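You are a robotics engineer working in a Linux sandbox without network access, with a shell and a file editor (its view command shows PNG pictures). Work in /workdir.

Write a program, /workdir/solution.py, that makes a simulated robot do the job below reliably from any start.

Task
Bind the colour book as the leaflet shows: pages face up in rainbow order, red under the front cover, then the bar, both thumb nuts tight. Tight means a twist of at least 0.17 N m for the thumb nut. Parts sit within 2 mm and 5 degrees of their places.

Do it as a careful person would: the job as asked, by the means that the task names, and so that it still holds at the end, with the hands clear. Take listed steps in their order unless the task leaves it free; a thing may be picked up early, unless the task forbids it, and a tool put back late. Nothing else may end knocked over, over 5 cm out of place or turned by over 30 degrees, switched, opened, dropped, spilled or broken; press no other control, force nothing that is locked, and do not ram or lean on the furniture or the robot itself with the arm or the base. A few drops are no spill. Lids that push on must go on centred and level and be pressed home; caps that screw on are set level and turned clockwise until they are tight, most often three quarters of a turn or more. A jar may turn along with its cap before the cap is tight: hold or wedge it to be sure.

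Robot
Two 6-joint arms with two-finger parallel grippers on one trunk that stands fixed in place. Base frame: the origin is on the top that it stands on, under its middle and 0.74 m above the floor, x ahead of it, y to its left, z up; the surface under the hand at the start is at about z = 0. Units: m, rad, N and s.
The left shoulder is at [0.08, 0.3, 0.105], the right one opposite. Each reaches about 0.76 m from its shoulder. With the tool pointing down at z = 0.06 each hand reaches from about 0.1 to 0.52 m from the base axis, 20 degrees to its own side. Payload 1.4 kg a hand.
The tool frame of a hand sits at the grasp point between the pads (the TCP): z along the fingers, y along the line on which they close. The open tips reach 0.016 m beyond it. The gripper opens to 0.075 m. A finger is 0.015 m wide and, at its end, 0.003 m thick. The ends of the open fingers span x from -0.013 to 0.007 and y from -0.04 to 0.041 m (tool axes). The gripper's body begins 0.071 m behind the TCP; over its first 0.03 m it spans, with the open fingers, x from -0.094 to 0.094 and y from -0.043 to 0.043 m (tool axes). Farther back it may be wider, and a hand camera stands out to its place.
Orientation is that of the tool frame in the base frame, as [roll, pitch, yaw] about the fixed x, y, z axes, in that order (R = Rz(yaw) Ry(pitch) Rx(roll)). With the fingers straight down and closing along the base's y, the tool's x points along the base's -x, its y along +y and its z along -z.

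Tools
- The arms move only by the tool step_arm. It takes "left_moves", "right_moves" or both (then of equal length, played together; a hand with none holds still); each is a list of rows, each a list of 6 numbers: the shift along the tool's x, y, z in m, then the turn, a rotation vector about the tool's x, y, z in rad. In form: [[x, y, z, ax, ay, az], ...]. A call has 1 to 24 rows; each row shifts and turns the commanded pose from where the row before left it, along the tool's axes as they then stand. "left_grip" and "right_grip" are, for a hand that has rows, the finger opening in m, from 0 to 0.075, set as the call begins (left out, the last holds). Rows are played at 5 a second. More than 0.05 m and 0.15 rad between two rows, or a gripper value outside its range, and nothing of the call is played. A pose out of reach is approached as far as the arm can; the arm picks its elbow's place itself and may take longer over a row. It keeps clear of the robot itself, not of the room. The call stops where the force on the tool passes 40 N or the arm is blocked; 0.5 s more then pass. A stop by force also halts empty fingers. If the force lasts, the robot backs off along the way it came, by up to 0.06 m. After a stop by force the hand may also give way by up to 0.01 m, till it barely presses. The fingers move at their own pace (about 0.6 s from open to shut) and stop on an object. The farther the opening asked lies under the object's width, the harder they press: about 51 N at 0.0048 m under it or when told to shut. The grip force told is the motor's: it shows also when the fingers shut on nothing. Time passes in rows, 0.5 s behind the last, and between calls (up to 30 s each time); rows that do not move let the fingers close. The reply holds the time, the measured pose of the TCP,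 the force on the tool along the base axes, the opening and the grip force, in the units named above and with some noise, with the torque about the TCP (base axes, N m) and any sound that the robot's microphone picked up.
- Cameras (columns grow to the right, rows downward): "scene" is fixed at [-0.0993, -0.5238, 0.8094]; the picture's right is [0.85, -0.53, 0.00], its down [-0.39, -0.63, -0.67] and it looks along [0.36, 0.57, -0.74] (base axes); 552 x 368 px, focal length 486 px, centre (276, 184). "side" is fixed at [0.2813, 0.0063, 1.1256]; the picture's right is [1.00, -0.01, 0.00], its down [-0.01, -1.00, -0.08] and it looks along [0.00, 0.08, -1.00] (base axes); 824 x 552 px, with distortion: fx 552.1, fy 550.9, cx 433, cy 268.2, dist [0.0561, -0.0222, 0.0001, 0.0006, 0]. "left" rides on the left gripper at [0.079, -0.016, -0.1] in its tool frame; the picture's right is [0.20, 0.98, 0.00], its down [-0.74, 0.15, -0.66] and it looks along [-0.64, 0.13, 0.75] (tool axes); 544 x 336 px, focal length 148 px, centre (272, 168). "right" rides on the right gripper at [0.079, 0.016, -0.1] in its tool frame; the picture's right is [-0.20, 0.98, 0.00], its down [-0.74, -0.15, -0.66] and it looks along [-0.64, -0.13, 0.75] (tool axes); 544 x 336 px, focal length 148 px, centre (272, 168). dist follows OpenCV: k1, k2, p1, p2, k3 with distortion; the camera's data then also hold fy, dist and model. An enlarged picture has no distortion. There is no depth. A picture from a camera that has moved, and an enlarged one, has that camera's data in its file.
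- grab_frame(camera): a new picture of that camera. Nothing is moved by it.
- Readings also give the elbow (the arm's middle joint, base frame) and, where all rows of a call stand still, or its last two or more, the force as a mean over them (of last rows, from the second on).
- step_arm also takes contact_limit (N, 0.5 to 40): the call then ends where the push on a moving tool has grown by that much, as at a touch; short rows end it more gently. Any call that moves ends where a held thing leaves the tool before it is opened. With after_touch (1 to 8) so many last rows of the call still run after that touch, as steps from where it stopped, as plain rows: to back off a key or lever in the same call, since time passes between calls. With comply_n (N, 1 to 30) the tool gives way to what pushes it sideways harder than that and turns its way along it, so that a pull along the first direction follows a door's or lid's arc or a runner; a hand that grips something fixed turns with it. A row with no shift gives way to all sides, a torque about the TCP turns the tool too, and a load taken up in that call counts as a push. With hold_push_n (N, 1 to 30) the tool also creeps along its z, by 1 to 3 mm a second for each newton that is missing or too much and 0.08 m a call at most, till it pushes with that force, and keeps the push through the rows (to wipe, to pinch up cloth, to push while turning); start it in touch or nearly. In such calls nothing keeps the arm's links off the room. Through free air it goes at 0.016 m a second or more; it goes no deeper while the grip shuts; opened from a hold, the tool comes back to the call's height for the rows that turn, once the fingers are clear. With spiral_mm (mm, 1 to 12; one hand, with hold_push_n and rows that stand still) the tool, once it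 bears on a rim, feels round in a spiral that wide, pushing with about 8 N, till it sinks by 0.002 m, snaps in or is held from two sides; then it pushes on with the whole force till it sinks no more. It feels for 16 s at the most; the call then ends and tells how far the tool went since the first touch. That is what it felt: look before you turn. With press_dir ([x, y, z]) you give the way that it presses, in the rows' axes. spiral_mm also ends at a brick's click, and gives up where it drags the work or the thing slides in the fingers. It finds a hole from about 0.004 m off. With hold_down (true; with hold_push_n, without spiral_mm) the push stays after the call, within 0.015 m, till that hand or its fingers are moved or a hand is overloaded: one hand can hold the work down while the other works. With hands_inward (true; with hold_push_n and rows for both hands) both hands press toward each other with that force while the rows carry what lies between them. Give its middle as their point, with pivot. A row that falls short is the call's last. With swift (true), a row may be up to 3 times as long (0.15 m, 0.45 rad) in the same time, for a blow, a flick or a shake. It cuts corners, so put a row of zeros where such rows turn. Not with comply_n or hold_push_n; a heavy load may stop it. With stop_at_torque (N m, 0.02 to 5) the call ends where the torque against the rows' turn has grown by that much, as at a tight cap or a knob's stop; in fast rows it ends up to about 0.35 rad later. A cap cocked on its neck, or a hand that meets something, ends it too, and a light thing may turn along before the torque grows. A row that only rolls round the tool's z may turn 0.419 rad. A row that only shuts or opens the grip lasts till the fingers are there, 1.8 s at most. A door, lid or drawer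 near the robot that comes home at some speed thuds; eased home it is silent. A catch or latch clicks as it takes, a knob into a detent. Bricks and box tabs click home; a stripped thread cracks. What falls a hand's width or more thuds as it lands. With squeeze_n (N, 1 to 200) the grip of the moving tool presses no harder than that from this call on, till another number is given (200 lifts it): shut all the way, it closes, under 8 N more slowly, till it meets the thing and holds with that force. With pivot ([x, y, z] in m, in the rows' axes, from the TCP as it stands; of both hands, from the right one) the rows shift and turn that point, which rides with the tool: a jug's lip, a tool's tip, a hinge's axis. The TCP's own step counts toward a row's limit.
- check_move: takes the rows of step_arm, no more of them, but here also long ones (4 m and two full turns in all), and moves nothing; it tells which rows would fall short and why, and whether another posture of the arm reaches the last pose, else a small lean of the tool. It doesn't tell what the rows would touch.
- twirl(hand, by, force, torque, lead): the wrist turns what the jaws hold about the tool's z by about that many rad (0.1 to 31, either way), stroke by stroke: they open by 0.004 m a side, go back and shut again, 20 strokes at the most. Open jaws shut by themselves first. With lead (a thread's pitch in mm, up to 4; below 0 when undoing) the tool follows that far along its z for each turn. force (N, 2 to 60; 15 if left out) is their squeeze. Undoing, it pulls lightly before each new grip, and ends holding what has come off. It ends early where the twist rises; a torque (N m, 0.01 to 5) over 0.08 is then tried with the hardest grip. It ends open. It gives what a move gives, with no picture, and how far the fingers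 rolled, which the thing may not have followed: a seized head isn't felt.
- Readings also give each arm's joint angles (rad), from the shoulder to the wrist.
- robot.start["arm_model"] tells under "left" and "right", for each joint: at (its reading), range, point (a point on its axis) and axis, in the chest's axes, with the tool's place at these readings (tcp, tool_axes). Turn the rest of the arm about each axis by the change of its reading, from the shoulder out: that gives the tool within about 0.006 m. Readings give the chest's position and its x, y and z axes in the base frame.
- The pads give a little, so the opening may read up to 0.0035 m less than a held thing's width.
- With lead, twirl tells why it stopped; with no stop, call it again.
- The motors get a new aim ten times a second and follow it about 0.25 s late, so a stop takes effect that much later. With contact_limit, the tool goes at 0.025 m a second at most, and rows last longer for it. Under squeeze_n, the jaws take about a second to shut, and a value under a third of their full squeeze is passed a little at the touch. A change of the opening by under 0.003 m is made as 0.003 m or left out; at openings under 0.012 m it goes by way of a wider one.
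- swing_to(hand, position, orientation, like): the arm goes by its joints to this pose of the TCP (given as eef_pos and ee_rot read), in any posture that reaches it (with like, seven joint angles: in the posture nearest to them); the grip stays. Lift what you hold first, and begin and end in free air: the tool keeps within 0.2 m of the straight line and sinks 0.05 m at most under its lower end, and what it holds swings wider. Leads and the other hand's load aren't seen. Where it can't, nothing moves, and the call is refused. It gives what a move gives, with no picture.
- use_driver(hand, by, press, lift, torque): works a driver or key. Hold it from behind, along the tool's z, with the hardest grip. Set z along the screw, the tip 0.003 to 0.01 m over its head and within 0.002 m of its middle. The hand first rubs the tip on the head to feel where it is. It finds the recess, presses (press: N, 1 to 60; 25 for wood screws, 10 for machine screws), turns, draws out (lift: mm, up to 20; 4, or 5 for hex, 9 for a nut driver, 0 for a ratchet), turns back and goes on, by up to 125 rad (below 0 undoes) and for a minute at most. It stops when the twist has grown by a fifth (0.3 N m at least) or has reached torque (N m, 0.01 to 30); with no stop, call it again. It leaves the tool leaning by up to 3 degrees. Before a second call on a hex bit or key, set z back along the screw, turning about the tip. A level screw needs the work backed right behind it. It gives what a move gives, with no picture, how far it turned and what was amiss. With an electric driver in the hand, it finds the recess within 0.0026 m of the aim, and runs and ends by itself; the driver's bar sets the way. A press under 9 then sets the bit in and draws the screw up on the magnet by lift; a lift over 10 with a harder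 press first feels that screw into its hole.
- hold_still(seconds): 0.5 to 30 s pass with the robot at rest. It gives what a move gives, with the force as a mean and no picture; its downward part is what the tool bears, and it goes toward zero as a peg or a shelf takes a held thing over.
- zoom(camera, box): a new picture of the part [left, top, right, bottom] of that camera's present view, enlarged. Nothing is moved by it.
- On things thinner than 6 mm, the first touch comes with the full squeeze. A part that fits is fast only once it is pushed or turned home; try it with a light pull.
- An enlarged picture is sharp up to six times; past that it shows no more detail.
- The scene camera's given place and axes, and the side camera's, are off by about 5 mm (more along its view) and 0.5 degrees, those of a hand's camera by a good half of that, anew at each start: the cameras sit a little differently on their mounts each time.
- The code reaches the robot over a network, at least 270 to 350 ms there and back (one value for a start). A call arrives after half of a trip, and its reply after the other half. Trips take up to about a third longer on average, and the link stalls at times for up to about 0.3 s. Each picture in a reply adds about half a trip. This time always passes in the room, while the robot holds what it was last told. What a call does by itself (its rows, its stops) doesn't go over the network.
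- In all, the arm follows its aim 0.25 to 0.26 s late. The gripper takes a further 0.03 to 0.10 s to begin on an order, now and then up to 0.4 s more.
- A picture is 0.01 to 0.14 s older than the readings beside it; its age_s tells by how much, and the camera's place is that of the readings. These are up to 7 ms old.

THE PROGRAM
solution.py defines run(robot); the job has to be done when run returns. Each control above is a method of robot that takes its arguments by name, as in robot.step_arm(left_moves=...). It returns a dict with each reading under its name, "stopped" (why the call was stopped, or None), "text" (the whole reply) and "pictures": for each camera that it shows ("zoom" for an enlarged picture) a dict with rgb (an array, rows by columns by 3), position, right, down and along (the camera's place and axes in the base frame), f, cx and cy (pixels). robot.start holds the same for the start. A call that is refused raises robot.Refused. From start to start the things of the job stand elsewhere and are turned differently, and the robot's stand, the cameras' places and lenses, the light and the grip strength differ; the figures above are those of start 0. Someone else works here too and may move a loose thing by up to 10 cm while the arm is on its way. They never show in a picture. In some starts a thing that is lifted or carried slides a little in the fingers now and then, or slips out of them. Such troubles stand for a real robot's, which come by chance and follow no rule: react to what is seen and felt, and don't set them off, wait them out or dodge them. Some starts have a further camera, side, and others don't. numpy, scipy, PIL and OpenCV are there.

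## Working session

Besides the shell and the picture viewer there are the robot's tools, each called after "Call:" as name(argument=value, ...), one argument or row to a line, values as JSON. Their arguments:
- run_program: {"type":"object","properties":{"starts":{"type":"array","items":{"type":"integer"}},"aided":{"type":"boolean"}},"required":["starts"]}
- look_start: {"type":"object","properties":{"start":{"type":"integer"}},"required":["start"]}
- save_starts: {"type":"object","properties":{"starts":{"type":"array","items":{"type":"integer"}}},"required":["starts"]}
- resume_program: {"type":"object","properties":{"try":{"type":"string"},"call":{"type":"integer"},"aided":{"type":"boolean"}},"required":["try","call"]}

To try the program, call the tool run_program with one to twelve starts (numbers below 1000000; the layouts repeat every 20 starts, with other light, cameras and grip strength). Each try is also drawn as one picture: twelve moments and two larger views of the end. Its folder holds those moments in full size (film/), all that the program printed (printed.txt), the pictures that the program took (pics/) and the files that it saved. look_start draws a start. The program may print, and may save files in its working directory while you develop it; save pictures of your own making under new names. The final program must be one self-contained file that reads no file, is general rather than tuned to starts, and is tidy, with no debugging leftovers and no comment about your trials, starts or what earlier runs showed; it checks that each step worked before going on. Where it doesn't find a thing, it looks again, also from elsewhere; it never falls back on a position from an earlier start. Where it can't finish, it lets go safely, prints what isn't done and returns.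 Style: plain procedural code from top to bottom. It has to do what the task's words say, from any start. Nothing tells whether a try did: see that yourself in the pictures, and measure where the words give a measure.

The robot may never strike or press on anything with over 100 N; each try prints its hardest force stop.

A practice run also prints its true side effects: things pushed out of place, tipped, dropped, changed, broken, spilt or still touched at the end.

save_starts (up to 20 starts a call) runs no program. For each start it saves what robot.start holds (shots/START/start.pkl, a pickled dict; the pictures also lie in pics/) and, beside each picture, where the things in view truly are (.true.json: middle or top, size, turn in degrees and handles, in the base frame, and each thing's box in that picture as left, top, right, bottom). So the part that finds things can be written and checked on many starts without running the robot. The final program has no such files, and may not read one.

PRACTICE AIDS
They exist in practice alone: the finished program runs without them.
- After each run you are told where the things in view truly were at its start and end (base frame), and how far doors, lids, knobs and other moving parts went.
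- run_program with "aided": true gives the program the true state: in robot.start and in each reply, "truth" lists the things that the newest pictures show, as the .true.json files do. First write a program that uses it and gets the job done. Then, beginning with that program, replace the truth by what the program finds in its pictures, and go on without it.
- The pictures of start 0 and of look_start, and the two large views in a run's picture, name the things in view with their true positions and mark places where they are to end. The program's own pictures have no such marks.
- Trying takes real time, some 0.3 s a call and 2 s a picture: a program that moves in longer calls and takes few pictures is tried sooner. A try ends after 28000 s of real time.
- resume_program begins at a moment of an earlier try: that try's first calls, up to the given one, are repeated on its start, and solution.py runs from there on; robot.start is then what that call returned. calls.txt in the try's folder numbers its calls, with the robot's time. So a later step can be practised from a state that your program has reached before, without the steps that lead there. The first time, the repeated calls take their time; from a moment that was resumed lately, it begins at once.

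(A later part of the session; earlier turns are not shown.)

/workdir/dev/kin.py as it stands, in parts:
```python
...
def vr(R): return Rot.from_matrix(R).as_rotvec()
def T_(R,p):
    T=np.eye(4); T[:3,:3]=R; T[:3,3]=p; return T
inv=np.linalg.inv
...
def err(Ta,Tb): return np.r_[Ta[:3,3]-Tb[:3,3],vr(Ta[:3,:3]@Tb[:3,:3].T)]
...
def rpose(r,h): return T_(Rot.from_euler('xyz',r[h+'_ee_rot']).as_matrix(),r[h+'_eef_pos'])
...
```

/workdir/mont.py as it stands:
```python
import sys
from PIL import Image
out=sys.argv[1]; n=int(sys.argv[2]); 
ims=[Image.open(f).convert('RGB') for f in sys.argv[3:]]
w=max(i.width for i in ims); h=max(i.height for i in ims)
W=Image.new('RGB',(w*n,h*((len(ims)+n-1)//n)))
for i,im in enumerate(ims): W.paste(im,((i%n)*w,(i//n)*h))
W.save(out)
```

Call:
run_program(
  starts=[3,4],
)

```text
start 3: the program ran to its end; ended at 90 s after 68 calls; force stops 0; side effects: none; picture: runs/005_start3/film.png
truly, at the start (base frame, m): back cover middle [0.337, 0.001, 0.024], turned -90.0 degrees; pink page middle [0.354, 0.223, 0.016], turned 1.0 degrees; purple page middle [0.39, -0.411, 0.016], turned 0.0 degrees; blue page middle [0.39, -0.159, 0.016], turned 0.0 degrees; green page middle [0.349, 0.391, 0.016], turned 1.0 degrees; yellow page middle [0.356, 0.139, 0.016], turned 1.0 degrees; orange page middle [0.39, -0.327, 0.016], turned 0.0 degrees; red page middle [0.351, 0.307, 0.016], turned 1.0 degrees; front cover middle [0.39, -0.243, 0.016], turned 0.0 degrees; binding bar middle [0.229, 0.212, 0.01], turned -89.0 degrees; thumb nut middle [0.265, -0.175, 0.012], turned 180.0 degrees; thumb nut middle [0.265, -0.245, 0.012], turned 180.0 degrees; right page board middle [0.35, -0.285, 0.007], turned -90.0 degrees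; left page board middle [0.313, 0.264, 0.007], turned -89.0 degrees; blue t-shirt middle [0.611, 0.389, 0.036], its own corners (two of the hem, then the upper outer ends) [[0.532, 0.385, 0.005], [0.604, 0.393, 0.005], [0.66, 0.291, 0.005], [0.556, 0.466, 0.005]], the middle of its top edge [0.695, 0.367, 0.009], 21% lying open; washing basket middle [0.608, 0.38, 0.03], turned -90.0 degrees
truly, at the end (base frame, m): back cover middle [0.337, 0.001, 0.024], turned -90.0 degrees; pink page middle [0.354, 0.223, 0.016], turned 1.0 degrees; purple page middle [0.39, -0.411, 0.016], turned 0.0 degrees; blue page middle [0.39, -0.159, 0.016], turned 0.0 degrees; green page middle [0.349, 0.391, 0.016], turned 1.0 degrees; yellow page middle [0.356, 0.139, 0.016], turned 1.0 degrees; orange page middle [0.39, -0.327, 0.016], turned 0.0 degrees; red page middle [0.351, 0.307, 0.016], turned 1.0 degrees; front cover middle [0.39, -0.243, 0.016], turned 0.0 degrees; binding bar middle [0.229, 0.212, 0.01], turned -89.0 degrees; thumb nut middle [0.265, -0.175, 0.012], turned 180.0 degrees; thumb nut middle [0.265, -0.245, 0.012], turned 180.0 degrees; left page board middle [0.313, 0.264, 0.007], turned -89.0 degrees; right page board middle [0.35, -0.285, 0.007], turned -90.0 degrees; colour book leaflet middle [0.592, -0.047, 0.133], turned -91.0 degrees; washing basket middle [0.608, 0.38, 0.03], turned -90.0 degrees
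c2 e [ 15.1832   1.5848 -29.4251   6.6977  -0.7408  19.8647] q-qm [-0.9815 -0.6893 -0.7775  0.7595  1.5294 -1.4388] [6.4, -6.7, 1.8] [0.08, 0.05, -0.05] 61.8
0.6563596725463867 taken ['stopped', 'text', 'taken', 'pictures']
pic3 e [ 11.0418  -7.3377 -58.8251  38.3188  -3.3545  30.1674] q-qm [ 0.1232 -0.3946 -0.7311  1.7161 -0.0867  0.7118] [0.7, -1.1, -4.5] [-0.04, -0.1, -0.05] 64.5
0.8016433715820312 taken ['stopped', 'text', 'taken', 'pictures']
pic4 e [ 10.1039 -14.381  -13.8724  18.4326  -5.1365  35.7015] q-qm [ 0.0972  0.8617 -0.6862  0.4359  0.1295 -0.2403] [9.0, -4.6, 1.6] [0.1, -0.06, -0.04] 67.3
0.6794726848602295 taken ['stopped', 'text', 'taken', 'pictures']
pic5 e [ 16.3079 -16.8801 -13.0703  -0.3232  -7.2272   5.7963] q-qm [ 0.9385  0.0443 -1.796   0.9111  2.0392  0.4917] [9.8, -2.6, 1.9] [0.13, 0.06, 0.12] 69.4
0.6191191673278809 taken ['stopped', 'text', 'taken', 'pictures']
pic6 e [14.9631  6.5061 -8.19   -4.4837 -9.4952  8.3624] q-qm [-0.4063  1.025   0.1324  0.1081 -0.2288  0.0578] [3.9, -1.8, 1.3] [0.13, 0.08, 0.1] 71.3
0.5624399185180664 taken ['stopped', 'text', 'taken', 'pictures']
pic7 e [ 18.0518 -22.344  -35.7693  32.444   -9.534    6.4489] q-qm [ 0.9753  1.4356 -1.6591  0.9884  0.7333  1.4372] [-0.7, -0.8, -3.4] [0.07, -0.1, 0.07] 73.7
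0.5963044166564941 taken ['stopped', 'text', 'taken', 'pictures']
pic8 e [ 15.6119  15.4208 -25.2084  28.8002  -8.9049   2.9955] q-qm [-0.1739  1.0229  0.3944  0.03    0.3634  1.2746] [-7.3, -3.1, -3.3] [0.11, -0.08, 0.1] 75.8
0.7375450134277344 taken ['stopped', 'text', 'taken', 'pictures']
pic9 e [  99.8929  -20.3812 -107.9698   19.7714   -3.7298  112.4842] q-qm [-0.3645 -0.7724  0.3516  0.8814 -0.463   0.2917] [-0.3, 0.5, -3.9] [0.08, -0.08, -0.08] 78.4
0.6101112365722656 taken ['stopped', 'text', 'taken', 'pictures']
pic10 e [131.1694  -6.118  -81.4335  67.8574   1.6261 104.9025] q-qm [ 0.0201 -0.137   0.9627  0.9155 -0.1024 -0.3857] [5.6, -1.4, 1.8] [0.02, 0.11, 0.08] 82.3
0.7446539402008057 taken ['stopped', 'text', 'taken', 'pictures']
pic11 e [  73.6937   63.8707 -158.861   104.7391    7.9712   87.2469] q-qm [ 0.045  -1.0092 -0.4619  0.6495  1.2367 -0.337 ] [-2.5, 6.4, -1.6] [-0.08, 0.03, -0.09] 86.3
0.7611403465270996 taken ['stopped', 'text', 'taken', 'pictures']
pic12 e [ 93.2738 -29.1112 -59.9578 108.8633  -4.772  113.0267] q-qm [ 0.1524 -0.1399  1.3507  0.0129  0.4936  2.7726] [-6.8, -0.7, -2.5] [0.12, -0.05, -0.08] 89.6
0.7988872528076172 taken ['stopped', 'text', 'taken', 'pictures']

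start 4: the program ran to its end; ended at 89 s after 68 calls; force stops 0; side effects: none; picture: runs/005_start4/film.png
truly, at the start (base frame, m): back cover middle [0.342, -0.018, 0.024], turned -88.0 degrees; pink page middle [0.364, 0.228, 0.016], turned -2.0 degrees; purple page middle [0.39, -0.411, 0.016], turned 0.0 degrees; blue page middle [0.39, -0.159, 0.016], turned 0.0 degrees; green page middle [0.369, 0.396, 0.016], turned -2.0 degrees; yellow page middle [0.362, 0.144, 0.016], turned -2.0 degrees; orange page middle [0.39, -0.327, 0.016], turned 0.0 degrees; red page middle [0.366, 0.312, 0.016], turned -2.0 degrees; front cover middle [0.39, -0.243, 0.016], turned 0.0 degrees; binding bar middle [0.239, 0.223, 0.01], turned -92.0 degrees; thumb nut middle [0.265, -0.175, 0.012], turned 180.0 degrees; thumb nut middle [0.265, -0.245, 0.012], turned 180.0 degrees; right page board middle [0.35, -0.285, 0.007], turned -90.0 degrees; left page board middle [0.325, 0.271, 0.007], turned -92.0 degrees; blue t-shirt middle [0.611, 0.389, 0.036], its own corners (two of the hem, then the upper outer ends) [[0.532, 0.385, 0.005], [0.604, 0.393, 0.005], [0.66, 0.291, 0.005], [0.556, 0.466, 0.005]], the middle of its top edge [0.695, 0.367, 0.009], 21% lying open; washing basket middle [0.608, 0.38, 0.03], turned -90.0 degrees
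truly, at the end (base frame, m): back cover middle [0.342, -0.018, 0.024], turned -88.0 degrees; pink page middle [0.364, 0.228, 0.016], turned -2.0 degrees; purple page middle [0.39, -0.411, 0.016], turned 0.0 degrees; blue page middle [0.39, -0.159, 0.016], turned 0.0 degrees; green page middle [0.369, 0.396, 0.016], turned -2.0 degrees; yellow page middle [0.362, 0.144, 0.016], turned -2.0 degrees; orange page middle [0.39, -0.327, 0.016], turned 0.0 degrees; red page middle [0.366, 0.312, 0.016], turned -2.0 degrees; front cover middle [0.39, -0.243, 0.016], turned 0.0 degrees; binding bar middle [0.239, 0.223, 0.01], turned -92.0 degrees; thumb nut middle [0.265, -0.175, 0.012], turned 180.0 degrees; thumb nut middle [0.265, -0.245, 0.012], turned 180.0 degrees; left page board middle [0.325, 0.271, 0.007], turned -92.0 degrees; right page board middle [0.35, -0.285, 0.007], turned -90.0 degrees; washing basket middle [0.608, 0.38, 0.03], turned -90.0 degrees; blue t-shirt middle [0.611, 0.389, 0.036], its own corners (two of the hem, then the upper outer ends) [[0.532, 0.385, 0.005], [0.604, 0.393, 0.005], [0.66, 0.291, 0.005], [0.556, 0.466, 0.005]], the middle of its top edge [0.695, 0.367, 0.009], 21% lying open
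 e [ 13.0575   4.3523 -25.9875  -3.8786  -1.7147  21.6788] q-qm [ 0.8677 -0.9838 -0.233  -0.8656  1.4711  0.3726] [6.8, -7.6, 2.7] [0.1, 0.1, -0.09] 61.2
0.8100008964538574 taken ['stopped', 'text', 'taken', 'pictures']
pic3 e [  7.1523  -8.3567 -44.549   44.6939  -5.1454  33.3419] q-qm [ 0.2583 -1.3429  1.465  -0.9123  0.0524 -0.0667] [3.6, -2.8, -1.5] [-0.01, -0.15, -0.04] 63.9
0.6953275203704834 taken ['stopped', 'text', 'taken', 'pictures']
pic4 e [  6.8268  -9.4821 -21.8902  23.5009  -8.1404  33.4087] q-qm [ 0.8426 -0.9731  0.9316 -1.4106  1.075   0.5117] [9.6, -4.0, 2.0] [0.03, -0.01, -0.09] 66.7
0.7324731349945068 taken ['stopped', 'text', 'taken', 'pictures']
pic5 e [ 18.273  -18.1854 -11.184    1.1259 -11.6943   2.7346] q-qm [ 0.9351 -1.045  -0.204  -1.5757  0.5144 -0.5161] [9.2, -2.6, 2.4] [0.12, 0.1, 0.1] 68.9
0.6022024154663086 taken ['stopped', 'text', 'taken', 'pictures']
pic6 e [ 18.4559   6.0147  -9.6261  -1.0115 -11.8828   9.8487] q-qm [-0.882   0.7545  0.3655 -0.3239  0.3259 -0.402 ] [5.3, -1.7, 2.2] [0.12, 0.12, 0.07] 70.8
0.5534117221832275 taken ['stopped', 'text', 'taken', 'pictures']
pic7 e [ 18.0128 -16.6599 -44.0639  36.326  -17.4662   5.4147] q-qm [-1.0341  0.2688  0.8351 -0.0814 -1.2651 -1.5449] [-0.2, -0.2, -4.4] [0.16, -0.11, 0.12] 73.0
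0.6980612277984619 taken ['stopped', 'text', 'taken', 'pictures']
pic8 e [ 20.4434  21.2115 -37.8692  37.5712 -15.5777   6.8492] q-qm [-0.3272 -0.1111 -0.3785  0.8264  0.6169 -0.8341] [-8.1, -2.9, -3.6] [0.14, -0.13, 0.07] 75.0
0.6256463527679443 taken ['stopped', 'text', 'taken', 'pictures']
pic9 e [ 106.1108  -18.3367 -110.7299   22.5977  -10.8579  120.7023] q-qm [-1.1137 -0.5626 -0.5592 -0.2923 -0.6528 -0.435 ] [-1.9, 0.8, -5.8] [0.09, -0.1, -0.07] 77.5
0.5944931507110596 taken ['stopped', 'text', 'taken', 'pictures']
pic10 e [138.9166   1.6411 -82.8975  66.4886  -3.8771 112.6262] q-qm [ 0.6228  0.6232 -0.6347 -0.3181 -0.6951  0.216 ] [5.5, -3.1, 1.7] [0.09, 0.11, 0.06] 81.4
0.7887377738952637 taken ['stopped', 'text', 'taken', 'pictures']
pic11 e [  79.8054   68.5341 -165.844    98.7924    3.8321   95.3916] q-qm [-0.8897  1.0772 -1.0093 -0.1594  0.0622 -1.2162] [-3.1, 8.0, -1.8] [0.0, 0.03, -0.09] 85.3
0.658219575881958 taken ['stopped', 'text', 'taken', 'pictures']
pic12 e [ 98.7689 -22.4357 -66.5678 108.5258 -11.5615  93.5778] q-qm [ 0.5725  0.0019 -0.7924 -0.2605 -1.3304  0.271 ] [-6.7, -2.1, -3.3] [0.19, -0.11, 0.13] 88.6
0.7585728168487549 taken ['stopped', 'text', 'taken', 'pictures']
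```

```bash
cd /workdir; cat runs/005*/printed.txt | cut -c1-220 | grep -v "^[0-9].*picture"; grep -m2 "^[0-9]" runs/005*/printed.txt; ls -la runs/00[56]*/log.pkl
```

```text
clock: 1.4
left_eef_pos: [0.3269, 0.0949, 0.1147]
left_ee_rot: [-3.119, 0.0, 1.62]
left_ft_force: [6.0, -7.2, 2.7]
left_ft_torque: [-0.04, 0.09, 0.09]
left_width: 0.075
left_gripper_force: 0.1
left_joint angles: [0.74, 0.38, 0.0, 1.412, 1.365, 1.555, -0.782]
left_elbow: [0.147, 0.22, 0.35]
right_eef_pos: [0.3982, -0.2928, 0.1217]
right_ee_rot: [3.122, -0.014, -3.117]
right_ft_force: [0.3, 0.9, 0.1]
right_ft_torque: [0.02, -0.01, 0.0]
right_width: 0.075
right_gripper_force: 0.0
right_joint angles: [0.014, 0.447, 0.0, 1.292, 1.417, 1.552, -0.01]
right_elbow: [0.1939, -0.298, 0.3429]
chest position: [-0.0, -0.0002, 0.1051]
chest axes: [[1.0, 0.0, 0.0], [0.0, 1.0, 0.0], [0.0, 0.0, 1.0]]
swing e [ -4.6582 -26.2197  14.8753  -4.5801  16.027  -53.7347] q-qm [ 0.5189 -1.3234  1.484  -0.6497  0.2979  0.3037] [6.0, -7.2, 2.7] [-0.04, 0.09, 0.09] 1.4
[ 0.7348  0.3551  1.4254  1.3611  1.5707 -0.836 ]
all 0.06 n1 e [  1.2028  24.8628 -22.1161  20.4252  14.8348  14.3301] q-qm [ 0.38   -1.2407  0.4924 -0.6442  0.1057 -0.6316] [-6.4, 6.8, -3.7] [-0.17, 0.0, -0.07] 2.6
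all -0.06 n1 e [ -1.7335 -21.619    9.9121 -12.8041 -19.2597 -12.7035] q-qm [ 0.4436 -0.7226  1.5208  0.1264  1.0112  0.3348] [5.5, -4.8, 3.1] [0.17, 0.01, 0.1] 4.1
all 0.06 n1 e [  6.0221  22.4298 -25.3978  25.3779  21.2193  17.1001] q-qm [ 0.1992  0.3262 -1.7892  0.3084  1.4902 -0.8616] [-6.5, 8.1, -5.0] [-0.16, 0.01, -0.09] 5.5
all -0.06 n1 e [ -2.9766 -21.4153  14.0039 -17.0897 -19.2683 -12.9466] q-qm [-0.7995 -0.5189 -0.3874 -0.1593 -0.9974  0.0918] [6.8, -6.1, 3.3] [0.15, 0.03, 0.14] 6.9
all 0.06 n4 e [  5.5295  25.6104 -28.2824  25.9285  17.5782  16.6474] q-qm [ 1.7066 -0.4932 -0.6739  0.859  -0.1509  0.6858] [-6.2, 7.9, -4.0] [-0.14, -0.02, -0.09] 8.8
all -0.06 n4 e [ -6.7603 -23.1366   9.557  -11.8471 -18.5081 -12.6931] q-qm [-0.5832 -0.2402 -0.8344  1.0833 -0.2371 -1.6547] [7.2, -7.1, 3.3] [0.18, 0.02, 0.05] 10.6
all 0.06 n4 e [  8.6786  21.8627 -20.5203  17.5217  20.4998  16.6174] q-qm [ 0.8557 -0.2409  0.0882 -0.5477  0.7707  1.6557] [-5.9, 6.8, -4.2] [-0.15, -0.02, -0.08] 12.5
all -0.06 n4 e [ -7.5555 -29.6877  15.1116 -14.1906 -19.6445 -15.3494] q-qm [-0.3784  0.2088 -0.2799  0.74    0.6264 -0.311 ] [6.8, -6.8, 2.5] [0.15, 0.02, 0.07] 14.3
all 0.035 n2 e [  3.4991  23.2814 -25.1522  25.1704  14.4235  14.2395] q-qm [-0.3238  1.1778 -1.5436  1.1009 -1.3056  2.2779] [-6.9, 7.5, -4.6] [-0.16, 0.03, -0.08] 15.8
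all -0.035 n2 e [ -3.0161 -21.7261   6.9948 -11.5186 -14.8039 -13.2396] q-qm [ 0.161   2.1703 -3.3966  2.4118 -0.533   0.7987] [7.4, -6.2, 4.1] [0.14, 0.0, 0.09] 17.2
all 0.035 n2 e [  2.997   23.403  -24.5261  24.3511  14.4643  10.7372] q-qm [ 1.1741  0.2994  0.0824  0.2816  0.7352 -0.2244] [-5.4, 6.4, -4.5] [-0.17, 0.01, -0.09] 18.7
all -0.035 n2 e [ -3.9247 -24.8996   8.582  -12.7358 -15.0135 -14.1069] q-qm [-0.7476 -1.0032  0.1906  0.1947  1.2574 -0.0685] [6.7, -6.1, 3.5] [0.13, 0.0, 0.06] 20.1
home e [  8.166    9.3248 -22.6779  18.1922  17.0363  14.9814] q-qm [1.3431 0.2213 0.9305 1.1228 1.3072 1.0198] [-4.4, 5.2, -3.8] [-0.17, -0.01, -0.11] 21.4
creep 0 e [ 11.4505  11.4553 -23.2827  19.3589  19.53    18.2722] q-qm [ 0.6276 -0.6481  2.3256 -1.7105 -0.1991  0.3106] [-4.1, 5.3, -4.4] [-0.15, -0.01, -0.09] 22.6
creep 1 e [  8.7939  16.1059 -17.1551  17.5731  15.1331  12.5509] q-qm [0.971  0.0023 0.4534 1.5036 0.404  0.5893] [-3.9, 5.6, -4.0] [-0.14, -0.04, -0.08] 23.8
creep 2 e [ 10.844   19.0496 -19.8884  20.7208  18.357   12.6072] q-qm [ 1.0211 -1.054   1.7202  0.6513 -0.3721  0.6455] [-4.9, 6.5, -3.1] [-0.14, -0.03, -0.07] 25.1
creep 3 e [  7.9496  24.017  -24.9786  21.7046  14.3895  12.7448] q-qm [ 1.1267 -0.0866 -1.3701  0.6352  0.6604 -1.2168] [-6.8, 7.7, -4.3] [-0.14, -0.02, -0.11] 26.3
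creep 4 e [ 11.4484  26.1192 -24.7635  21.2933  17.574   13.248 ] q-qm [ 0.6255  0.0157 -1.1551  0.2239 -0.1551  0.2863] [-5.7, 7.4, -4.3] [-0.15, -0.02, -0.08] 27.6
creep 5 e [  8.2304  21.972  -20.8535  19.4315  14.9444  15.0273] q-qm [-0.5925 -1.1315 -0.2451  1.3621  0.2153  0.0657] [-6.3, 7.8, -3.1] [-0.16, -0.01, -0.07] 28.8
creep 6 e [ 12.4061  24.659  -24.4278  22.1459  19.5787  16.1876] q-qm [-0.4168  1.5555 -0.8194  1.0765  0.8496  0.2259] [-6.6, 8.3, -4.0] [-0.1, -0.05, -0.09] 30.0
creep 7 e [  9.2183  27.7942 -26.3733  23.7521  16.4865  16.0068] q-qm [-0.6046  0.6907 -0.7649  0.6827  0.7575  0.0452] [-6.3, 8.0, -3.5] [-0.17, 0.01, -0.08] 31.2
creep 8 e [  8.5045  18.9064 -18.5369  14.6045  14.5913  14.0671] q-qm [ 0.6816 -0.1972  0.0717 -1.4649 -0.1378  2.1055] [-7.2, 8.1, -4.2] [-0.17, 0.02, -0.07] 32.5
creep 9 e [ 10.0607  22.974  -20.2429  17.731   17.1775  13.6583] q-qm [-0.7622 -0.1295  1.3655 -1.3384 -0.5516 -0.3034] [-6.2, 8.6, -2.7] [-0.17, -0.01, -0.06] 33.7
creep 10 e [  8.3915  25.5487 -23.6646  22.0054  14.812   16.9926] q-qm [-0.4314 -1.5547  1.9438 -1.064   0.0829  1.0309] [-5.9, 5.8, -3.7] [-0.15, 0.02, -0.05] 34.9
creep 11 e [  8.9038  17.9201 -17.5977  15.2356  13.9839  12.1583] q-qm [ 1.0809 -1.1835  0.0108  1.1662  1.2548  1.1966] [-5.9, 7.5, -3.5] [-0.15, 0.02, -0.11] 36.2
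back 0 e [  5.4853  14.7689 -13.9862  10.796    9.965    8.7398] q-qm [-0.3376 -0.3347 -0.3777  0.7265  1.2359  1.7782] [-4.7, 5.6, -2.7] [-0.1, -0.03, -0.03] 37.4
back 1 e [ 1.4853 10.769  -9.9863  6.796   5.965   4.7398] q-qm [-0.3376 -0.3347 -0.3777  0.7265  1.2359  1.7782] [-4.7, 5.7, -3.1] [-0.09, -0.03, -0.04] 38.6
back 2 e [ 0.8148  7.0974 -5.2221  3.9245  2.5958  0.1429] q-qm [ 0.9919 -0.0062  0.3866 -0.1451 -0.1333 -0.8187] [-0.6, 0.5, -0.5] [0.01, 0.01, 0.02] 39.9
back 3 e [-1.8399  3.3833 -2.0161  0.4777 -1.4447 -2.5117] q-qm [ 1.3372  0.2796 -0.4074  0.4081  1.8262  0.5267] [-0.7, 1.2, -1.2] [0.0, -0.01, -0.01] 41.1
back 4 e [-5.1649 -0.4703  0.9873 -2.683  -5.4349 -6.8368] q-qm [ 0.0122  0.426  -1.4041  1.2474 -0.164   0.2016] [-1.2, -0.6, 0.2] [0.02, -0.01, 0.07] 42.4
back 5 e [ -9.1649  -4.4704   4.9873  -6.683   -9.4349 -10.8368] q-qm [ 0.0122  0.426  -1.4041  1.2474 -0.164   0.2016] [-0.1, -0.3, -0.4] [0.05, -0.03, 0.04] 43.6
back 6 e [ -6.0813  -8.45    11.1721 -10.7656 -11.3111 -13.6903] q-qm [ 0.0958  0.4464  0.7807 -0.8351 -0.0401  1.3481] [1.8, -4.5, 1.5] [0.12, -0.05, 0.09] 44.9
back 7 e [ -8.5482 -12.4927  15.2319 -14.7346 -15.3539 -16.157 ] q-qm [ 1.6289  0.4037  0.8404 -0.8041 -0.0829 -1.1186] [1.3, -3.4, 1.1] [0.16, -0.05, 0.1] 46.1
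back 8 e [ -7.495  -15.8477  10.6088 -10.7761 -12.4384 -10.1071] q-qm [-0.3179 -0.9513  0.2174  0.1544 -0.1675 -1.0687] [3.9, -5.6, 2.5] [0.12, 0.04, 0.04] 47.5
back 9 e [ -9.6565 -19.2     13.7088 -14.5033 -16.4617 -13.2687] q-qm [-0.4794 -0.3036 -0.6826  0.4272 -0.1908 -0.2303] [4.3, -4.7, 1.8] [0.12, 0.0, 0.05] 48.8
back 10 e [ -6.3138 -25.1664  19.7976 -20.2509 -12.0909 -14.9253] q-qm [-0.1367 -2.27    1.4061 -1.3205  0.18    0.113 ] [3.1, -5.0, 1.6] [0.16, -0.06, 0.09] 50.0
back 11 e [ -9.1589 -27.296   13.076  -13.2744 -14.0454 -13.7092] q-qm [ 0.0182 -0.3995 -0.3155  0.6562  2.2255  0.3291] [6.0, -7.6, 2.7] [0.15, 0.01, 0.11] 51.2
back 12 e [-13.1589 -31.2961  17.0762 -17.2744 -18.0454 -17.7092] q-qm [ 0.0182 -0.3995 -0.3155  0.6562  2.2255  0.3291] [6.4, -7.6, 2.7] [0.12, 0.02, 0.09] 52.5
back 13 e [ -6.9638 -30.6516  14.187  -15.0229 -14.9213 -17.3809] q-qm [-0.7867 -0.7551 -0.2046 -0.0923  2.3496 -0.3426] [6.6, -7.9, 3.4] [0.15, -0.02, 0.08] 53.7
back 14 e [ -5.7909 -28.6776  10.4633 -12.5212 -13.887  -15.1004] q-qm [-0.6138  0.2189  1.0717 -0.5906  0.3839 -1.062 ] [7.1, -7.6, 3.0] [0.15, 0.01, 0.09] 55.0
back 15 e [ -9.9695 -32.4078  14.0911 -16.4151 -17.9218 -17.2792] q-qm [-0.7924  0.4887  0.6994 -0.4844  0.3492  0.7592] [6.3, -6.3, 2.6] [0.12, -0.02, 0.07] 56.2
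pic0 e [ 12.4387  62.5673 -86.65    33.955   -0.7716  27.8515] q-qm [ 0.5841  1.0423 -0.5925  1.065   1.4987  0.8581] [-6.8, 10.5, -5.1] [-0.07, -0.09, -0.09] 57.8
pic1 e [ 10.6485  25.2267 -41.2613   9.8938  -0.4449  17.4345] q-qm [-1.2061 -1.03    2.5675 -2.243   1.8254 -0.5589] [5.2, -6.2, 2.2] [0.07, 0.06, -0.1] 59.8
pic2 e [ 15.1832   1.5848 -29.4251   6.6977  -0.7408  19.8647] q-qm [-0.9815 -0.6893 -0.7775  0.7595  1.5294 -1.4388] [6.4, -6.7, 1.8] [0.08, 0.05, -0.05] 61.8
pic3 e [ 11.0418  -7.3377 -58.8251  38.3188  -3.3545  30.1674] q-qm [ 0.1232 -0.3946 -0.7311  1.7161 -0.0867  0.7118] [0.7, -1.1, -4.5] [-0.04, -0.1, -0.05] 64.5
pic4 e [ 10.1039 -14.381  -13.8724  18.4326  -5.1365  35.7015] q-qm [ 0.0972  0.8617 -0.6862  0.4359  0.1295 -0.2403] [9.0, -4.6, 1.6] [0.1, -0.06, -0.04] 67.3
pic5 e [ 16.3079 -16.8801 -13.0703  -0.3232  -7.2272   5.7963] q-qm [ 0.9385  0.0443 -1.796   0.9111  2.0392  0.4917] [9.8, -2.6, 1.9] [0.13, 0.06, 0.12] 69.4
pic6 e [14.9631  6.5061 -8.19   -4.4837 -9.4952  8.3624] q-qm [-0.4063  1.025   0.1324  0.1081 -0.2288  0.0578] [3.9, -1.8, 1.3] [0.13, 0.08, 0.1] 71.3
pic7 e [ 18.0518 -22.344  -35.7693  32.444   -9.534    6.4489] q-qm [ 0.9753  1.4356 -1.6591  0.9884  0.7333  1.4372] [-0.7, -0.8, -3.4] [0.07, -0.1, 0.07] 73.7
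pic8 e [ 15.6119  15.4208 -25.2084  28.8002  -8.9049   2.9955] q-qm [-0.1739  1.0229  0.3944  0.03    0.3634  1.2746] [-7.3, -3.1, -3.3] [0.11, -0.08, 0.1] 75.8
pic9 e [  99.8929  -20.3812 -107.9698   19.7714   -3.7298  112.4842] q-qm [-0.3645 -0.7724  0.3516  0.8814 -0.463   0.2917] [-0.3, 0.5, -3.9] [0.08, -0.08, -0.08] 78.4
pic10 e [131.1694  -6.118  -81.4335  67.8574   1.6261 104.9025] q-qm [ 0.0201 -0.137   0.9627  0.9155 -0.1024 -0.3857] [5.6, -1.4, 1.8] [0.02, 0.11, 0.08] 82.3
pic11 e [  73.6937   63.8707 -158.861   104.7391    7.9712   87.2469] q-qm [ 0.045  -1.0092 -0.4619  0.6495  1.2367 -0.337 ] [-2.5, 6.4, -1.6] [-0.08, 0.03, -0.09] 86.3
pic12 e [ 93.2738 -29.1112 -59.9578 108.8633  -4.772  113.0267] q-qm [ 0.1524 -0.1399  1.3507  0.0129  0.4936  2.7726] [-6.8, -0.7, -2.5] [0.12, -0.05, -0.08] 89.6
clock: 1.4
left_eef_pos: [0.3283, 0.0922, 0.1142]
left_ee_rot: [-3.12, 0.009, 1.62]
left_ft_force: [5.9, -8.3, 2.6]
left_ft_torque: [-0.13, 0.09, 0.07]
left_width: 0.075
left_gripper_force: 0.0
left_joint angles: [0.74, 0.384, 0.0, 1.407, 1.36, 1.55, -0.782]
left_elbow: [0.148, 0.2199, 0.3502]
right_eef_pos: [0.4004, -0.2927, 0.1217]
right_ee_rot: [3.124, -0.007, 3.131]
right_ft_force: [0.5, -0.5, -0.7]
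right_ft_torque: [0.03, -0.01, 0.01]
right_width: 0.075
right_gripper_force: 0.0
right_joint angles: [0.01, 0.449, 0.0, 1.29, 1.41, 1.553, 0.021]
right_elbow: [0.194, -0.299, 0.3431]
chest position: [0.0002, 0.0001, 0.1051]
chest axes: [[1.0, 0.0, 0.0], [0.0, 1.0, 0.0], [0.0, 0.0, 1.0]]
swing e [ -4.9569 -30.9359  21.04     1.0667  21.6645 -53.9682] q-qm [ 0.1604 -2.125   2.7811 -0.0492  0.8472  0.0329] [5.9, -8.3, 2.6] [-0.13, 0.09, 0.07] 1.4
[ 0.7349  0.3552  1.4253  1.3611  1.5708 -0.836 ]
all 0.06 n1 e [  2.2536  24.0132 -21.6691  18.5697  22.6965  15.2786] q-qm [-0.629   1.8242 -0.9281  0.4539 -1.1209 -0.7204] [-6.0, 7.6, -4.6] [-0.18, -0.01, -0.08] 2.6
all -0.06 n1 e [ -4.1023 -26.8229  25.7748 -31.138  -25.8988 -18.7715] q-qm [ 0.015   0.9881 -0.484   0.746   1.2838 -0.7705] [6.1, -5.8, 4.0] [0.17, 0.0, 0.12] 4.0
all 0.06 n1 e [  2.987    8.3966 -10.5202  17.3864  25.4599  15.7982] q-qm [ 0.1043  0.2075 -0.7791 -0.7297  0.6425 -0.2008] [-6.5, 7.2, -4.2] [-0.15, -0.02, -0.05] 5.4
all -0.06 n1 e [ -4.5018 -25.176   17.1277 -20.2272 -22.6434 -17.3139] q-qm [-0.3845  0.635  -0.1312 -0.3432 -1.4608 -1.3129] [6.9, -6.3, 4.0] [0.19, 0.02, 0.11] 6.9
all 0.06 n4 e [  8.5609  21.7019 -20.8241  21.1142  18.8325  20.6203] q-qm [ 0.6783 -0.487   1.9168 -0.0016  1.0152  0.6213] [-6.8, 8.9, -4.6] [-0.18, 0.01, -0.13] 8.7
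all -0.06 n4 e [ -4.2177 -32.3957  26.9005 -27.4099 -21.4233 -13.8607] q-qm [ 1.8996 -1.5846  0.6415 -0.5258 -0.2406  1.1402] [7.2, -7.4, 4.0] [0.22, 0.06, 0.11] 10.6
all 0.06 n4 e [  4.2426  21.1029 -17.1714  19.2094  20.4944  14.3545] q-qm [ 0.3599 -1.086   1.5697 -0.9065  0.6771 -0.6446] [-6.6, 8.9, -3.6] [-0.14, -0.01, -0.13] 12.4
all -0.06 n4 e [-11.643  -34.3017  26.2539 -26.4967 -23.9273 -21.2285] q-qm [-0.5257 -1.4905 -0.0052  0.3874  1.2554  0.7724] [6.6, -7.8, 3.3] [0.18, 0.03, 0.16] 14.2
all 0.035 n2 e [  0.4721  17.6649 -17.4192  21.5436  18.5977  16.1773] q-qm [-1.4105 -0.5241  0.3219  0.4276  0.7804  0.1783] [-7.4, 8.0, -4.4] [-0.21, 0.02, -0.09] 15.6
all -0.035 n2 e [-10.7341 -31.3714  19.4015 -17.7861 -23.624  -22.9461] q-qm [-0.6167  1.4398 -0.8578  0.0982  0.5587  0.0548] [6.5, -7.1, 3.0] [0.23, 0.04, 0.1] 17.0
all 0.035 n2 e [  5.0276  19.146  -19.1041  23.7252  22.2267  13.7571] q-qm [-0.855   0.957  -1.363   1.6092 -0.5907 -0.2419] [-6.4, 7.8, -4.5] [-0.2, 0.0, -0.09] 18.5
all -0.035 n2 e [ -4.4975 -33.8391  20.8255 -21.9236 -21.8157 -14.659 ] q-qm [-1.3801  1.972  -1.4336  0.9606 -0.633  -0.658 ] [9.1, -7.7, 3.2] [0.19, 0.03, 0.11] 20.0
home e [  5.9682   1.8961 -14.9337  14.7688  10.4545  14.7804] q-qm [ 1.0855 -0.2929 -0.1928 -0.347  -0.3628  0.7814] [-0.4, 3.3, -2.3] [-0.11, -0.02, -0.12] 21.2
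creep 0 e [ 10.057    6.381  -19.4266  19.4807  15.1962  14.8673] q-qm [ 1.1744  0.1921 -0.6857  0.3648  0.3788  0.8683] [-0.1, 2.3, -1.5] [-0.11, 0.05, -0.11] 22.5
creep 1 e [ 11.4089   9.8395 -22.0197  18.4417  18.946   13.2445] q-qm [-0.4737 -0.3494  0.7212  0.3259  0.1287  0.2455] [-4.4, 7.0, -4.3] [-0.14, -0.02, -0.09] 23.7
creep 2 e [  4.9322  13.642  -15.7595  14.794   18.1198  13.7352] q-qm [ 0.0495  0.453  -1.0184 -0.3219 -0.6976 -2.2638] [-5.5, 7.6, -4.7] [-0.17, 0.02, -0.09] 24.9
creep 3 e [  9.1351  17.9168 -20.1316  18.8899  22.1197  17.9374] q-qm [ 0.2525  0.7279 -0.3906  1.7741 -0.6976 -0.0616] [-5.7, 7.3, -3.9] [-0.16, 0.03, -0.11] 26.1
creep 4 e [ 11.2532  19.4046 -19.2051  14.918   24.4305  18.0597] q-qm [ 0.3705  0.2157 -0.4642 -1.1978  0.6131  0.0607] [-7.3, 8.2, -4.3] [-0.17, -0.02, -0.08] 27.4
creep 5 e [ 11.1394  22.9287 -23.4689  19.8651  24.2204  15.9309] q-qm [ 1.2567 -0.2602  1.2719 -0.2507  0.4031  0.9319] [-5.4, 7.3, -3.9] [-0.21, 0.0, -0.07] 28.7
creep 6 e [ 11.4333  22.9167 -25.849   20.7085  25.2142  14.1905] q-qm [ 0.5506 -0.2721  0.8918 -1.4073 -0.6032  0.1914] [-6.2, 8.1, -4.9] [-0.22, 0.01, -0.07] 29.9
creep 7 e [ 12.0331  21.5339 -22.1746  17.6331  24.1221  15.7258] q-qm [-0.8495 -0.6549 -0.4338 -0.4827  1.3048 -0.2733] [-6.9, 9.1, -5.2] [-0.14, -0.05, -0.07] 31.1
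creep 8 e [  9.8136  18.0932 -21.3889  17.537   18.0127  18.3653] q-qm [-0.069  -1.0956 -0.648  -0.5788 -0.8046 -0.6337] [-5.9, 9.0, -5.2] [-0.18, 0.0, -0.09] 32.5
creep 9 e [ 12.0205  15.8301 -12.7501  13.6622  20.7109  15.5391] q-qm [ 0.1378 -0.3588 -0.0091 -1.4537 -0.1064 -0.4599] [-5.9, 7.8, -3.6] [-0.16, -0.02, -0.13] 33.7
creep 10 e [ 11.5003  19.2434 -16.7297  18.1606  24.7939  16.0192] q-qm [ 0.6177 -0.9456  0.0114 -0.9553 -0.0235  0.0202] [-6.9, 7.6, -5.0] [-0.18, 0.01, -0.11] 34.9
creep 11 e [  8.4044  19.7007 -21.8199  18.4679  20.1548  18.6851] q-qm [ 0.5218  0.5118 -1.0791  0.3521  0.3375  0.6861] [-6.6, 7.4, -4.8] [-0.18, -0.03, -0.12] 36.2
back 0 e [  3.9703  16.8377 -19.3843  16.3266  14.7841  14.2927] q-qm [ 0.0876 -0.3513 -2.6433  2.2107 -1.0332  0.2937] [-5.8, 6.8, -4.1] [-0.16, -0.02, -0.09] 37.4
back 1 e [  0.7381  12.8278 -15.3707  12.3455  10.7608  11.0594] q-qm [-1.1446  1.6388 -2.6296  2.2296 -1.0565  1.0604] [-5.9, 5.9, -4.2] [-0.16, 0.02, -0.1] 38.6
back 2 e [  0.825    8.3686 -11.1115   9.9322   8.2028   7.1895] q-qm [-0.0577 -0.8205 -0.3704  0.8162  0.3855  1.1905] [-1.3, 1.1, 0.0] [-0.07, 0.02, -0.02] 39.8
back 3 e [-2.9861  4.0738 -6.7018  5.8225  4.1975  3.3784] q-qm [ 0.1312 -1.1152  0.0394  0.7066  0.3801  1.3794] [-2.9, 2.1, -2.0] [-0.04, 0.03, -0.01] 41.0
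back 4 e [-5.5791  0.812  -3.3161  3.0662  1.6592 -1.1739] q-qm [-0.4617 -0.377  -0.5749  1.9503 -0.1582 -1.1729] [-2.4, 0.8, -0.9] [0.01, -0.02, 0.01] 42.3
back 5 e [-9.5791 -3.188   0.684  -0.9338 -2.3408 -5.1739] q-qm [-0.4617 -0.377  -0.5749  1.9503 -0.1582 -1.1729] [-1.9, 0.1, -1.2] [-0.01, -0.01, 0.0] 43.5
back 6 e [-9.7165 -7.351   5.5119 -4.8839 -5.6428 -8.2915] q-qm [-0.5992 -0.54    0.253   0.0002 -1.4602 -0.2905] [1.8, -4.4, 1.9] [0.05, 0.01, 0.0] 44.7
back 7 e [ -9.7768 -11.0658   9.9086  -9.5431  -9.6677 -11.3519] q-qm [ 0.3405 -0.2548  0.6496 -0.659  -1.485   0.6491] [1.1, -3.5, 1.4] [0.08, 0.01, 0.06] 45.9
back 8 e [ -7.7026 -15.0399  13.8692 -13.5928 -10.8423 -15.2749] q-qm [-0.5853 -0.2289  0.6103  1.2913 -0.6596  0.7261] [1.6, -3.8, 1.0] [0.1, -0.04, 0.1] 47.1
back 9 e [-10.5546 -19.0674  17.5097 -17.1338 -14.9263 -16.1265] q-qm [ 0.5627 -0.2563  0.2506 -0.2496 -0.7436 -0.1255] [4.9, -6.9, 3.8] [0.14, 0.0, 0.06] 48.3
back 10 e [ -8.3473 -23.2223  18.9326 -19.6752 -17.78   -11.9528] q-qm [-0.23   -0.4112 -1.3264  1.2088 -0.5973  1.0482] [6.1, -7.2, 2.3] [0.2, 0.0, 0.09] 49.6
back 11 e [ -9.7619 -26.7928  20.7469 -21.2146 -19.7337 -12.3429] q-qm [ 0.3554  0.0182 -1.5121  1.6695  1.449   1.658 ] [5.5, -7.2, 3.2] [0.19, 0.0, 0.07] 50.8
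back 12 e [-10.511  -31.9012  15.128  -18.7766 -22.4898 -16.1917] q-qm [ 0.6063 -1.0901  0.8689 -0.8925  0.6929 -0.1908] [7.4, -8.2, 4.6] [0.2, 0.0, 0.07] 52.0
back 13 e [ -7.5123 -26.3409  11.0346 -16.0121 -17.8721 -11.9525] q-qm [ 0.6051  0.4701 -0.2244  0.872   0.3106 -0.9515] [7.6, -7.8, 3.4] [0.19, 0.03, 0.06] 53.3
back 14 e [ -6.222  -30.368   11.0809 -17.4642 -20.6566 -10.6773] q-qm [ 0.8953  0.4431 -0.1781  0.4199  0.5261 -0.6763] [8.1, -8.0, 3.4] [0.21, 0.01, 0.07] 54.5
back 15 e [ -2.9857 -29.4151  11.1545 -16.4593 -18.0322 -11.2967] q-qm [-0.8683 -0.6041  0.8955 -0.5752  1.1505  0.7043] [7.4, -8.2, 2.4] [0.17, 0.02, 0.09] 55.9
pic0 e [  8.4782  54.5176 -83.3191  37.4565  -2.9095  25.9453] q-qm [ 0.6011  1.6819 -1.6149  0.5665  0.2758  0.9518] [-8.0, 11.1, -6.0] [-0.12, -0.08, -0.13] 57.5
pic1 e [  7.4864  26.1321 -12.0656  -4.726   -3.4056  16.2772] q-qm [-0.3907  1.6976 -0.8808  1.9556 -0.2202 -0.7163] [2.6, -2.2, 4.0] [0.13, 0.07, -0.07] 59.4
pic2 e [ 13.0575   4.3523 -25.9875  -3.8786  -1.7147  21.6788] q-qm [ 0.8677 -0.9838 -0.233  -0.8656  1.4711  0.3726] [6.8, -7.6, 2.7] [0.1, 0.1, -0.09] 61.2
pic3 e [  7.1523  -8.3567 -44.549   44.6939  -5.1454  33.3419] q-qm [ 0.2583 -1.3429  1.465  -0.9123  0.0524 -0.0667] [3.6, -2.8, -1.5] [-0.01, -0.15, -0.04] 63.9
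pic4 e [  6.8268  -9.4821 -21.8902  23.5009  -8.1404  33.4087] q-qm [ 0.8426 -0.9731  0.9316 -1.4106  1.075   0.5117] [9.6, -4.0, 2.0] [0.03, -0.01, -0.09] 66.7
pic5 e [ 18.273  -18.1854 -11.184    1.1259 -11.6943   2.7346] q-qm [ 0.9351 -1.045  -0.204  -1.5757  0.5144 -0.5161] [9.2, -2.6, 2.4] [0.12, 0.1, 0.1] 68.9
pic6 e [ 18.4559   6.0147  -9.6261  -1.0115 -11.8828   9.8487] q-qm [-0.882   0.7545  0.3655 -0.3239  0.3259 -0.402 ] [5.3, -1.7, 2.2] [0.12, 0.12, 0.07] 70.8
pic7 e [ 18.0128 -16.6599 -44.0639  36.326  -17.4662   5.4147] q-qm [-1.0341  0.2688  0.8351 -0.0814 -1.2651 -1.5449] [-0.2, -0.2, -4.4] [0.16, -0.11, 0.12] 73.0
pic8 e [ 20.4434  21.2115 -37.8692  37.5712 -15.5777   6.8492] q-qm [-0.3272 -0.1111 -0.3785  0.8264  0.6169 -0.8341] [-8.1, -2.9, -3.6] [0.14, -0.13, 0.07] 75.0
pic9 e [ 106.1108  -18.3367 -110.7299   22.5977  -10.8579  120.7023] q-qm [-1.1137 -0.5626 -0.5592 -0.2923 -0.6528 -0.435 ] [-1.9, 0.8, -5.8] [0.09, -0.1, -0.07] 77.5
pic10 e [138.9166   1.6411 -82.8975  66.4886  -3.8771 112.6262] q-qm [ 0.6228  0.6232 -0.6347 -0.3181 -0.6951  0.216 ] [5.5, -3.1, 1.7] [0.09, 0.11, 0.06] 81.4
pic11 e [  79.8054   68.5341 -165.844    98.7924    3.8321   95.3916] q-qm [-0.8897  1.0772 -1.0093 -0.1594  0.0622 -1.2162] [-3.1, 8.0, -1.8] [0.0, 0.03, -0.09] 85.3
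pic12 e [ 98.7689 -22.4357 -66.5678 108.5258 -11.5615  93.5778] q-qm [ 0.5725  0.0019 -0.7924 -0.2605 -1.3304  0.271 ] [-6.7, -2.1, -3.3] [0.19, -0.11, 0.13] 88.6
runs/005_start3/printed.txt:1.4132399559020996 taken ['stopped', 'text', 'taken', 'pictures']
runs/005_start3/printed.txt:0.653252363204956 taken ['stopped', 'text', 'taken', 'pictures']
runs/005_start4/printed.txt:1.216519832611084 taken ['stopped', 'text', 'taken', 'pictures']
runs/005_start4/printed.txt:0.5895578861236572 taken ['stopped', 'text', 'taken', 'pictures']
-rw-r--r-- 1 agent agent 7243912 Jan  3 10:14 runs/005_start3/log.pkl
-rw-r--r-- 1 agent agent 7243684 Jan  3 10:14 runs/005_start4/log.pkl
```

```bash
cd /workdir; cat > /tmp/a.py <<'E'
exec(open('dev/kin.py').read())
am,log=pickle.load(open('runs/005_start3/log.pkl','rb'))
for l in log:
    if 'pic' in l:
        T=rpose(l['r'],'left'); p=l['pic']
        C=T_(np.c_[p['right'],p['down'],p['along']],p['position'])
        X=inv(T)@C
        print(l['tag'],err(l['cmd'],T)*1000,X[:3,3],vr(X[:3,:3]),l['r']['stopped'])
print(log[-3]['r']['text'][:400])
E
python3 /tmp/a.py; cd runs/005_start3/pics; python3 ../../../mont.py /tmp/a.png 3 $(ls *_left.png | sed -n 2,13p)
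```

```text
pic0 [-4.     -4.8    -3.7    30.2076 26.3532 15.3953] [ 0.0803 -0.0181 -0.1019] [-0.5845 -0.4823  1.297 ] None
pic1 [ 0.1    -8.     -0.4    -5.0122 -3.5756  6.7873] [ 0.0789 -0.0154 -0.0999] [-0.6044 -0.4884  1.3043] None
pic2 [ -1.3     -8.5      6.     -17.0299 -12.5516   4.6891] [ 0.0785 -0.0153 -0.0998] [-0.6035 -0.4888  1.3042] None
pic3 [  1.1     -7.8     16.2    -18.8731 -20.7452  19.1709] [ 0.0789 -0.0163 -0.1005] [-0.6003 -0.4876  1.2992] None
pic4 [-2.7    -5.      8.3    -8.6817 -6.8896 25.6225] [ 0.0789 -0.0159 -0.1001] [-0.5997 -0.486   1.3005] None
pic5 [  2.1     -7.       7.5    -13.4433 -28.0713 -10.4015] [ 0.079  -0.0153 -0.1002] [-0.6005 -0.4904  1.3066] None
pic6 [  1.7     -7.      -0.3    -10.5794  -4.0349  -6.5714] [ 0.0786 -0.0156 -0.0999] [-0.5996 -0.4912  1.3026] None
pic7 [  2.4     -7.      14.8     -8.4414 -26.0493 -11.4802] [ 0.0793 -0.0156 -0.1008] [-0.597  -0.4866  1.307 ] None
pic8 [  1.4     -6.2      2.     -13.6929  15.914  -12.7009] [ 0.0793 -0.0157 -0.1005] [-0.5969 -0.4881  1.3067] None
pic9 [ -9.9    -29.6     30.2     -3.7121 -18.9771  12.6264] [ 0.0794 -0.0161 -0.1008] [-0.5985 -0.4844  1.3001] None
pic10 [ -7.7    -27.1     20.8     -8.7688 -17.7094 -26.282 ] [ 0.0791 -0.0151 -0.0998] [-0.6025 -0.4897  1.3062] None
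pic11 [ -6.3    -29.2     20.2     12.5925  -0.0856  13.5925] [ 0.0789 -0.0163 -0.1002] [-0.6007 -0.4855  1.2971] None
pic12 [ -6.1    -26.7     22.7     -7.3745  18.9787  19.705 ] [ 0.0793 -0.0157 -0.1003] [-0.6001 -0.4847  1.3032] None
clock: 82.3
left_eef_pos: [0.2377, 0.2391, 0.0592]
left_ee_rot: [-3.124, -0.009, 1.597]
left_ft_force: [5.6, -1.4, 1.8]
left_ft_torque: [0.02, 0.11, 0.08]
left_width: 0.075
left_gripper_force: 0.0
left_joint angles: [0.529, -0.197, 0.0, 2.269, 1.091, 1.569, -1.016]
left_elbow: [0.033, 0.316, 0.3639]
right_eef_pos: [0.3982, -0.2927, 0.1217]
right_ee_rot: [3.122, -0.014, -3.117]
right_ft_force: [1.3
```

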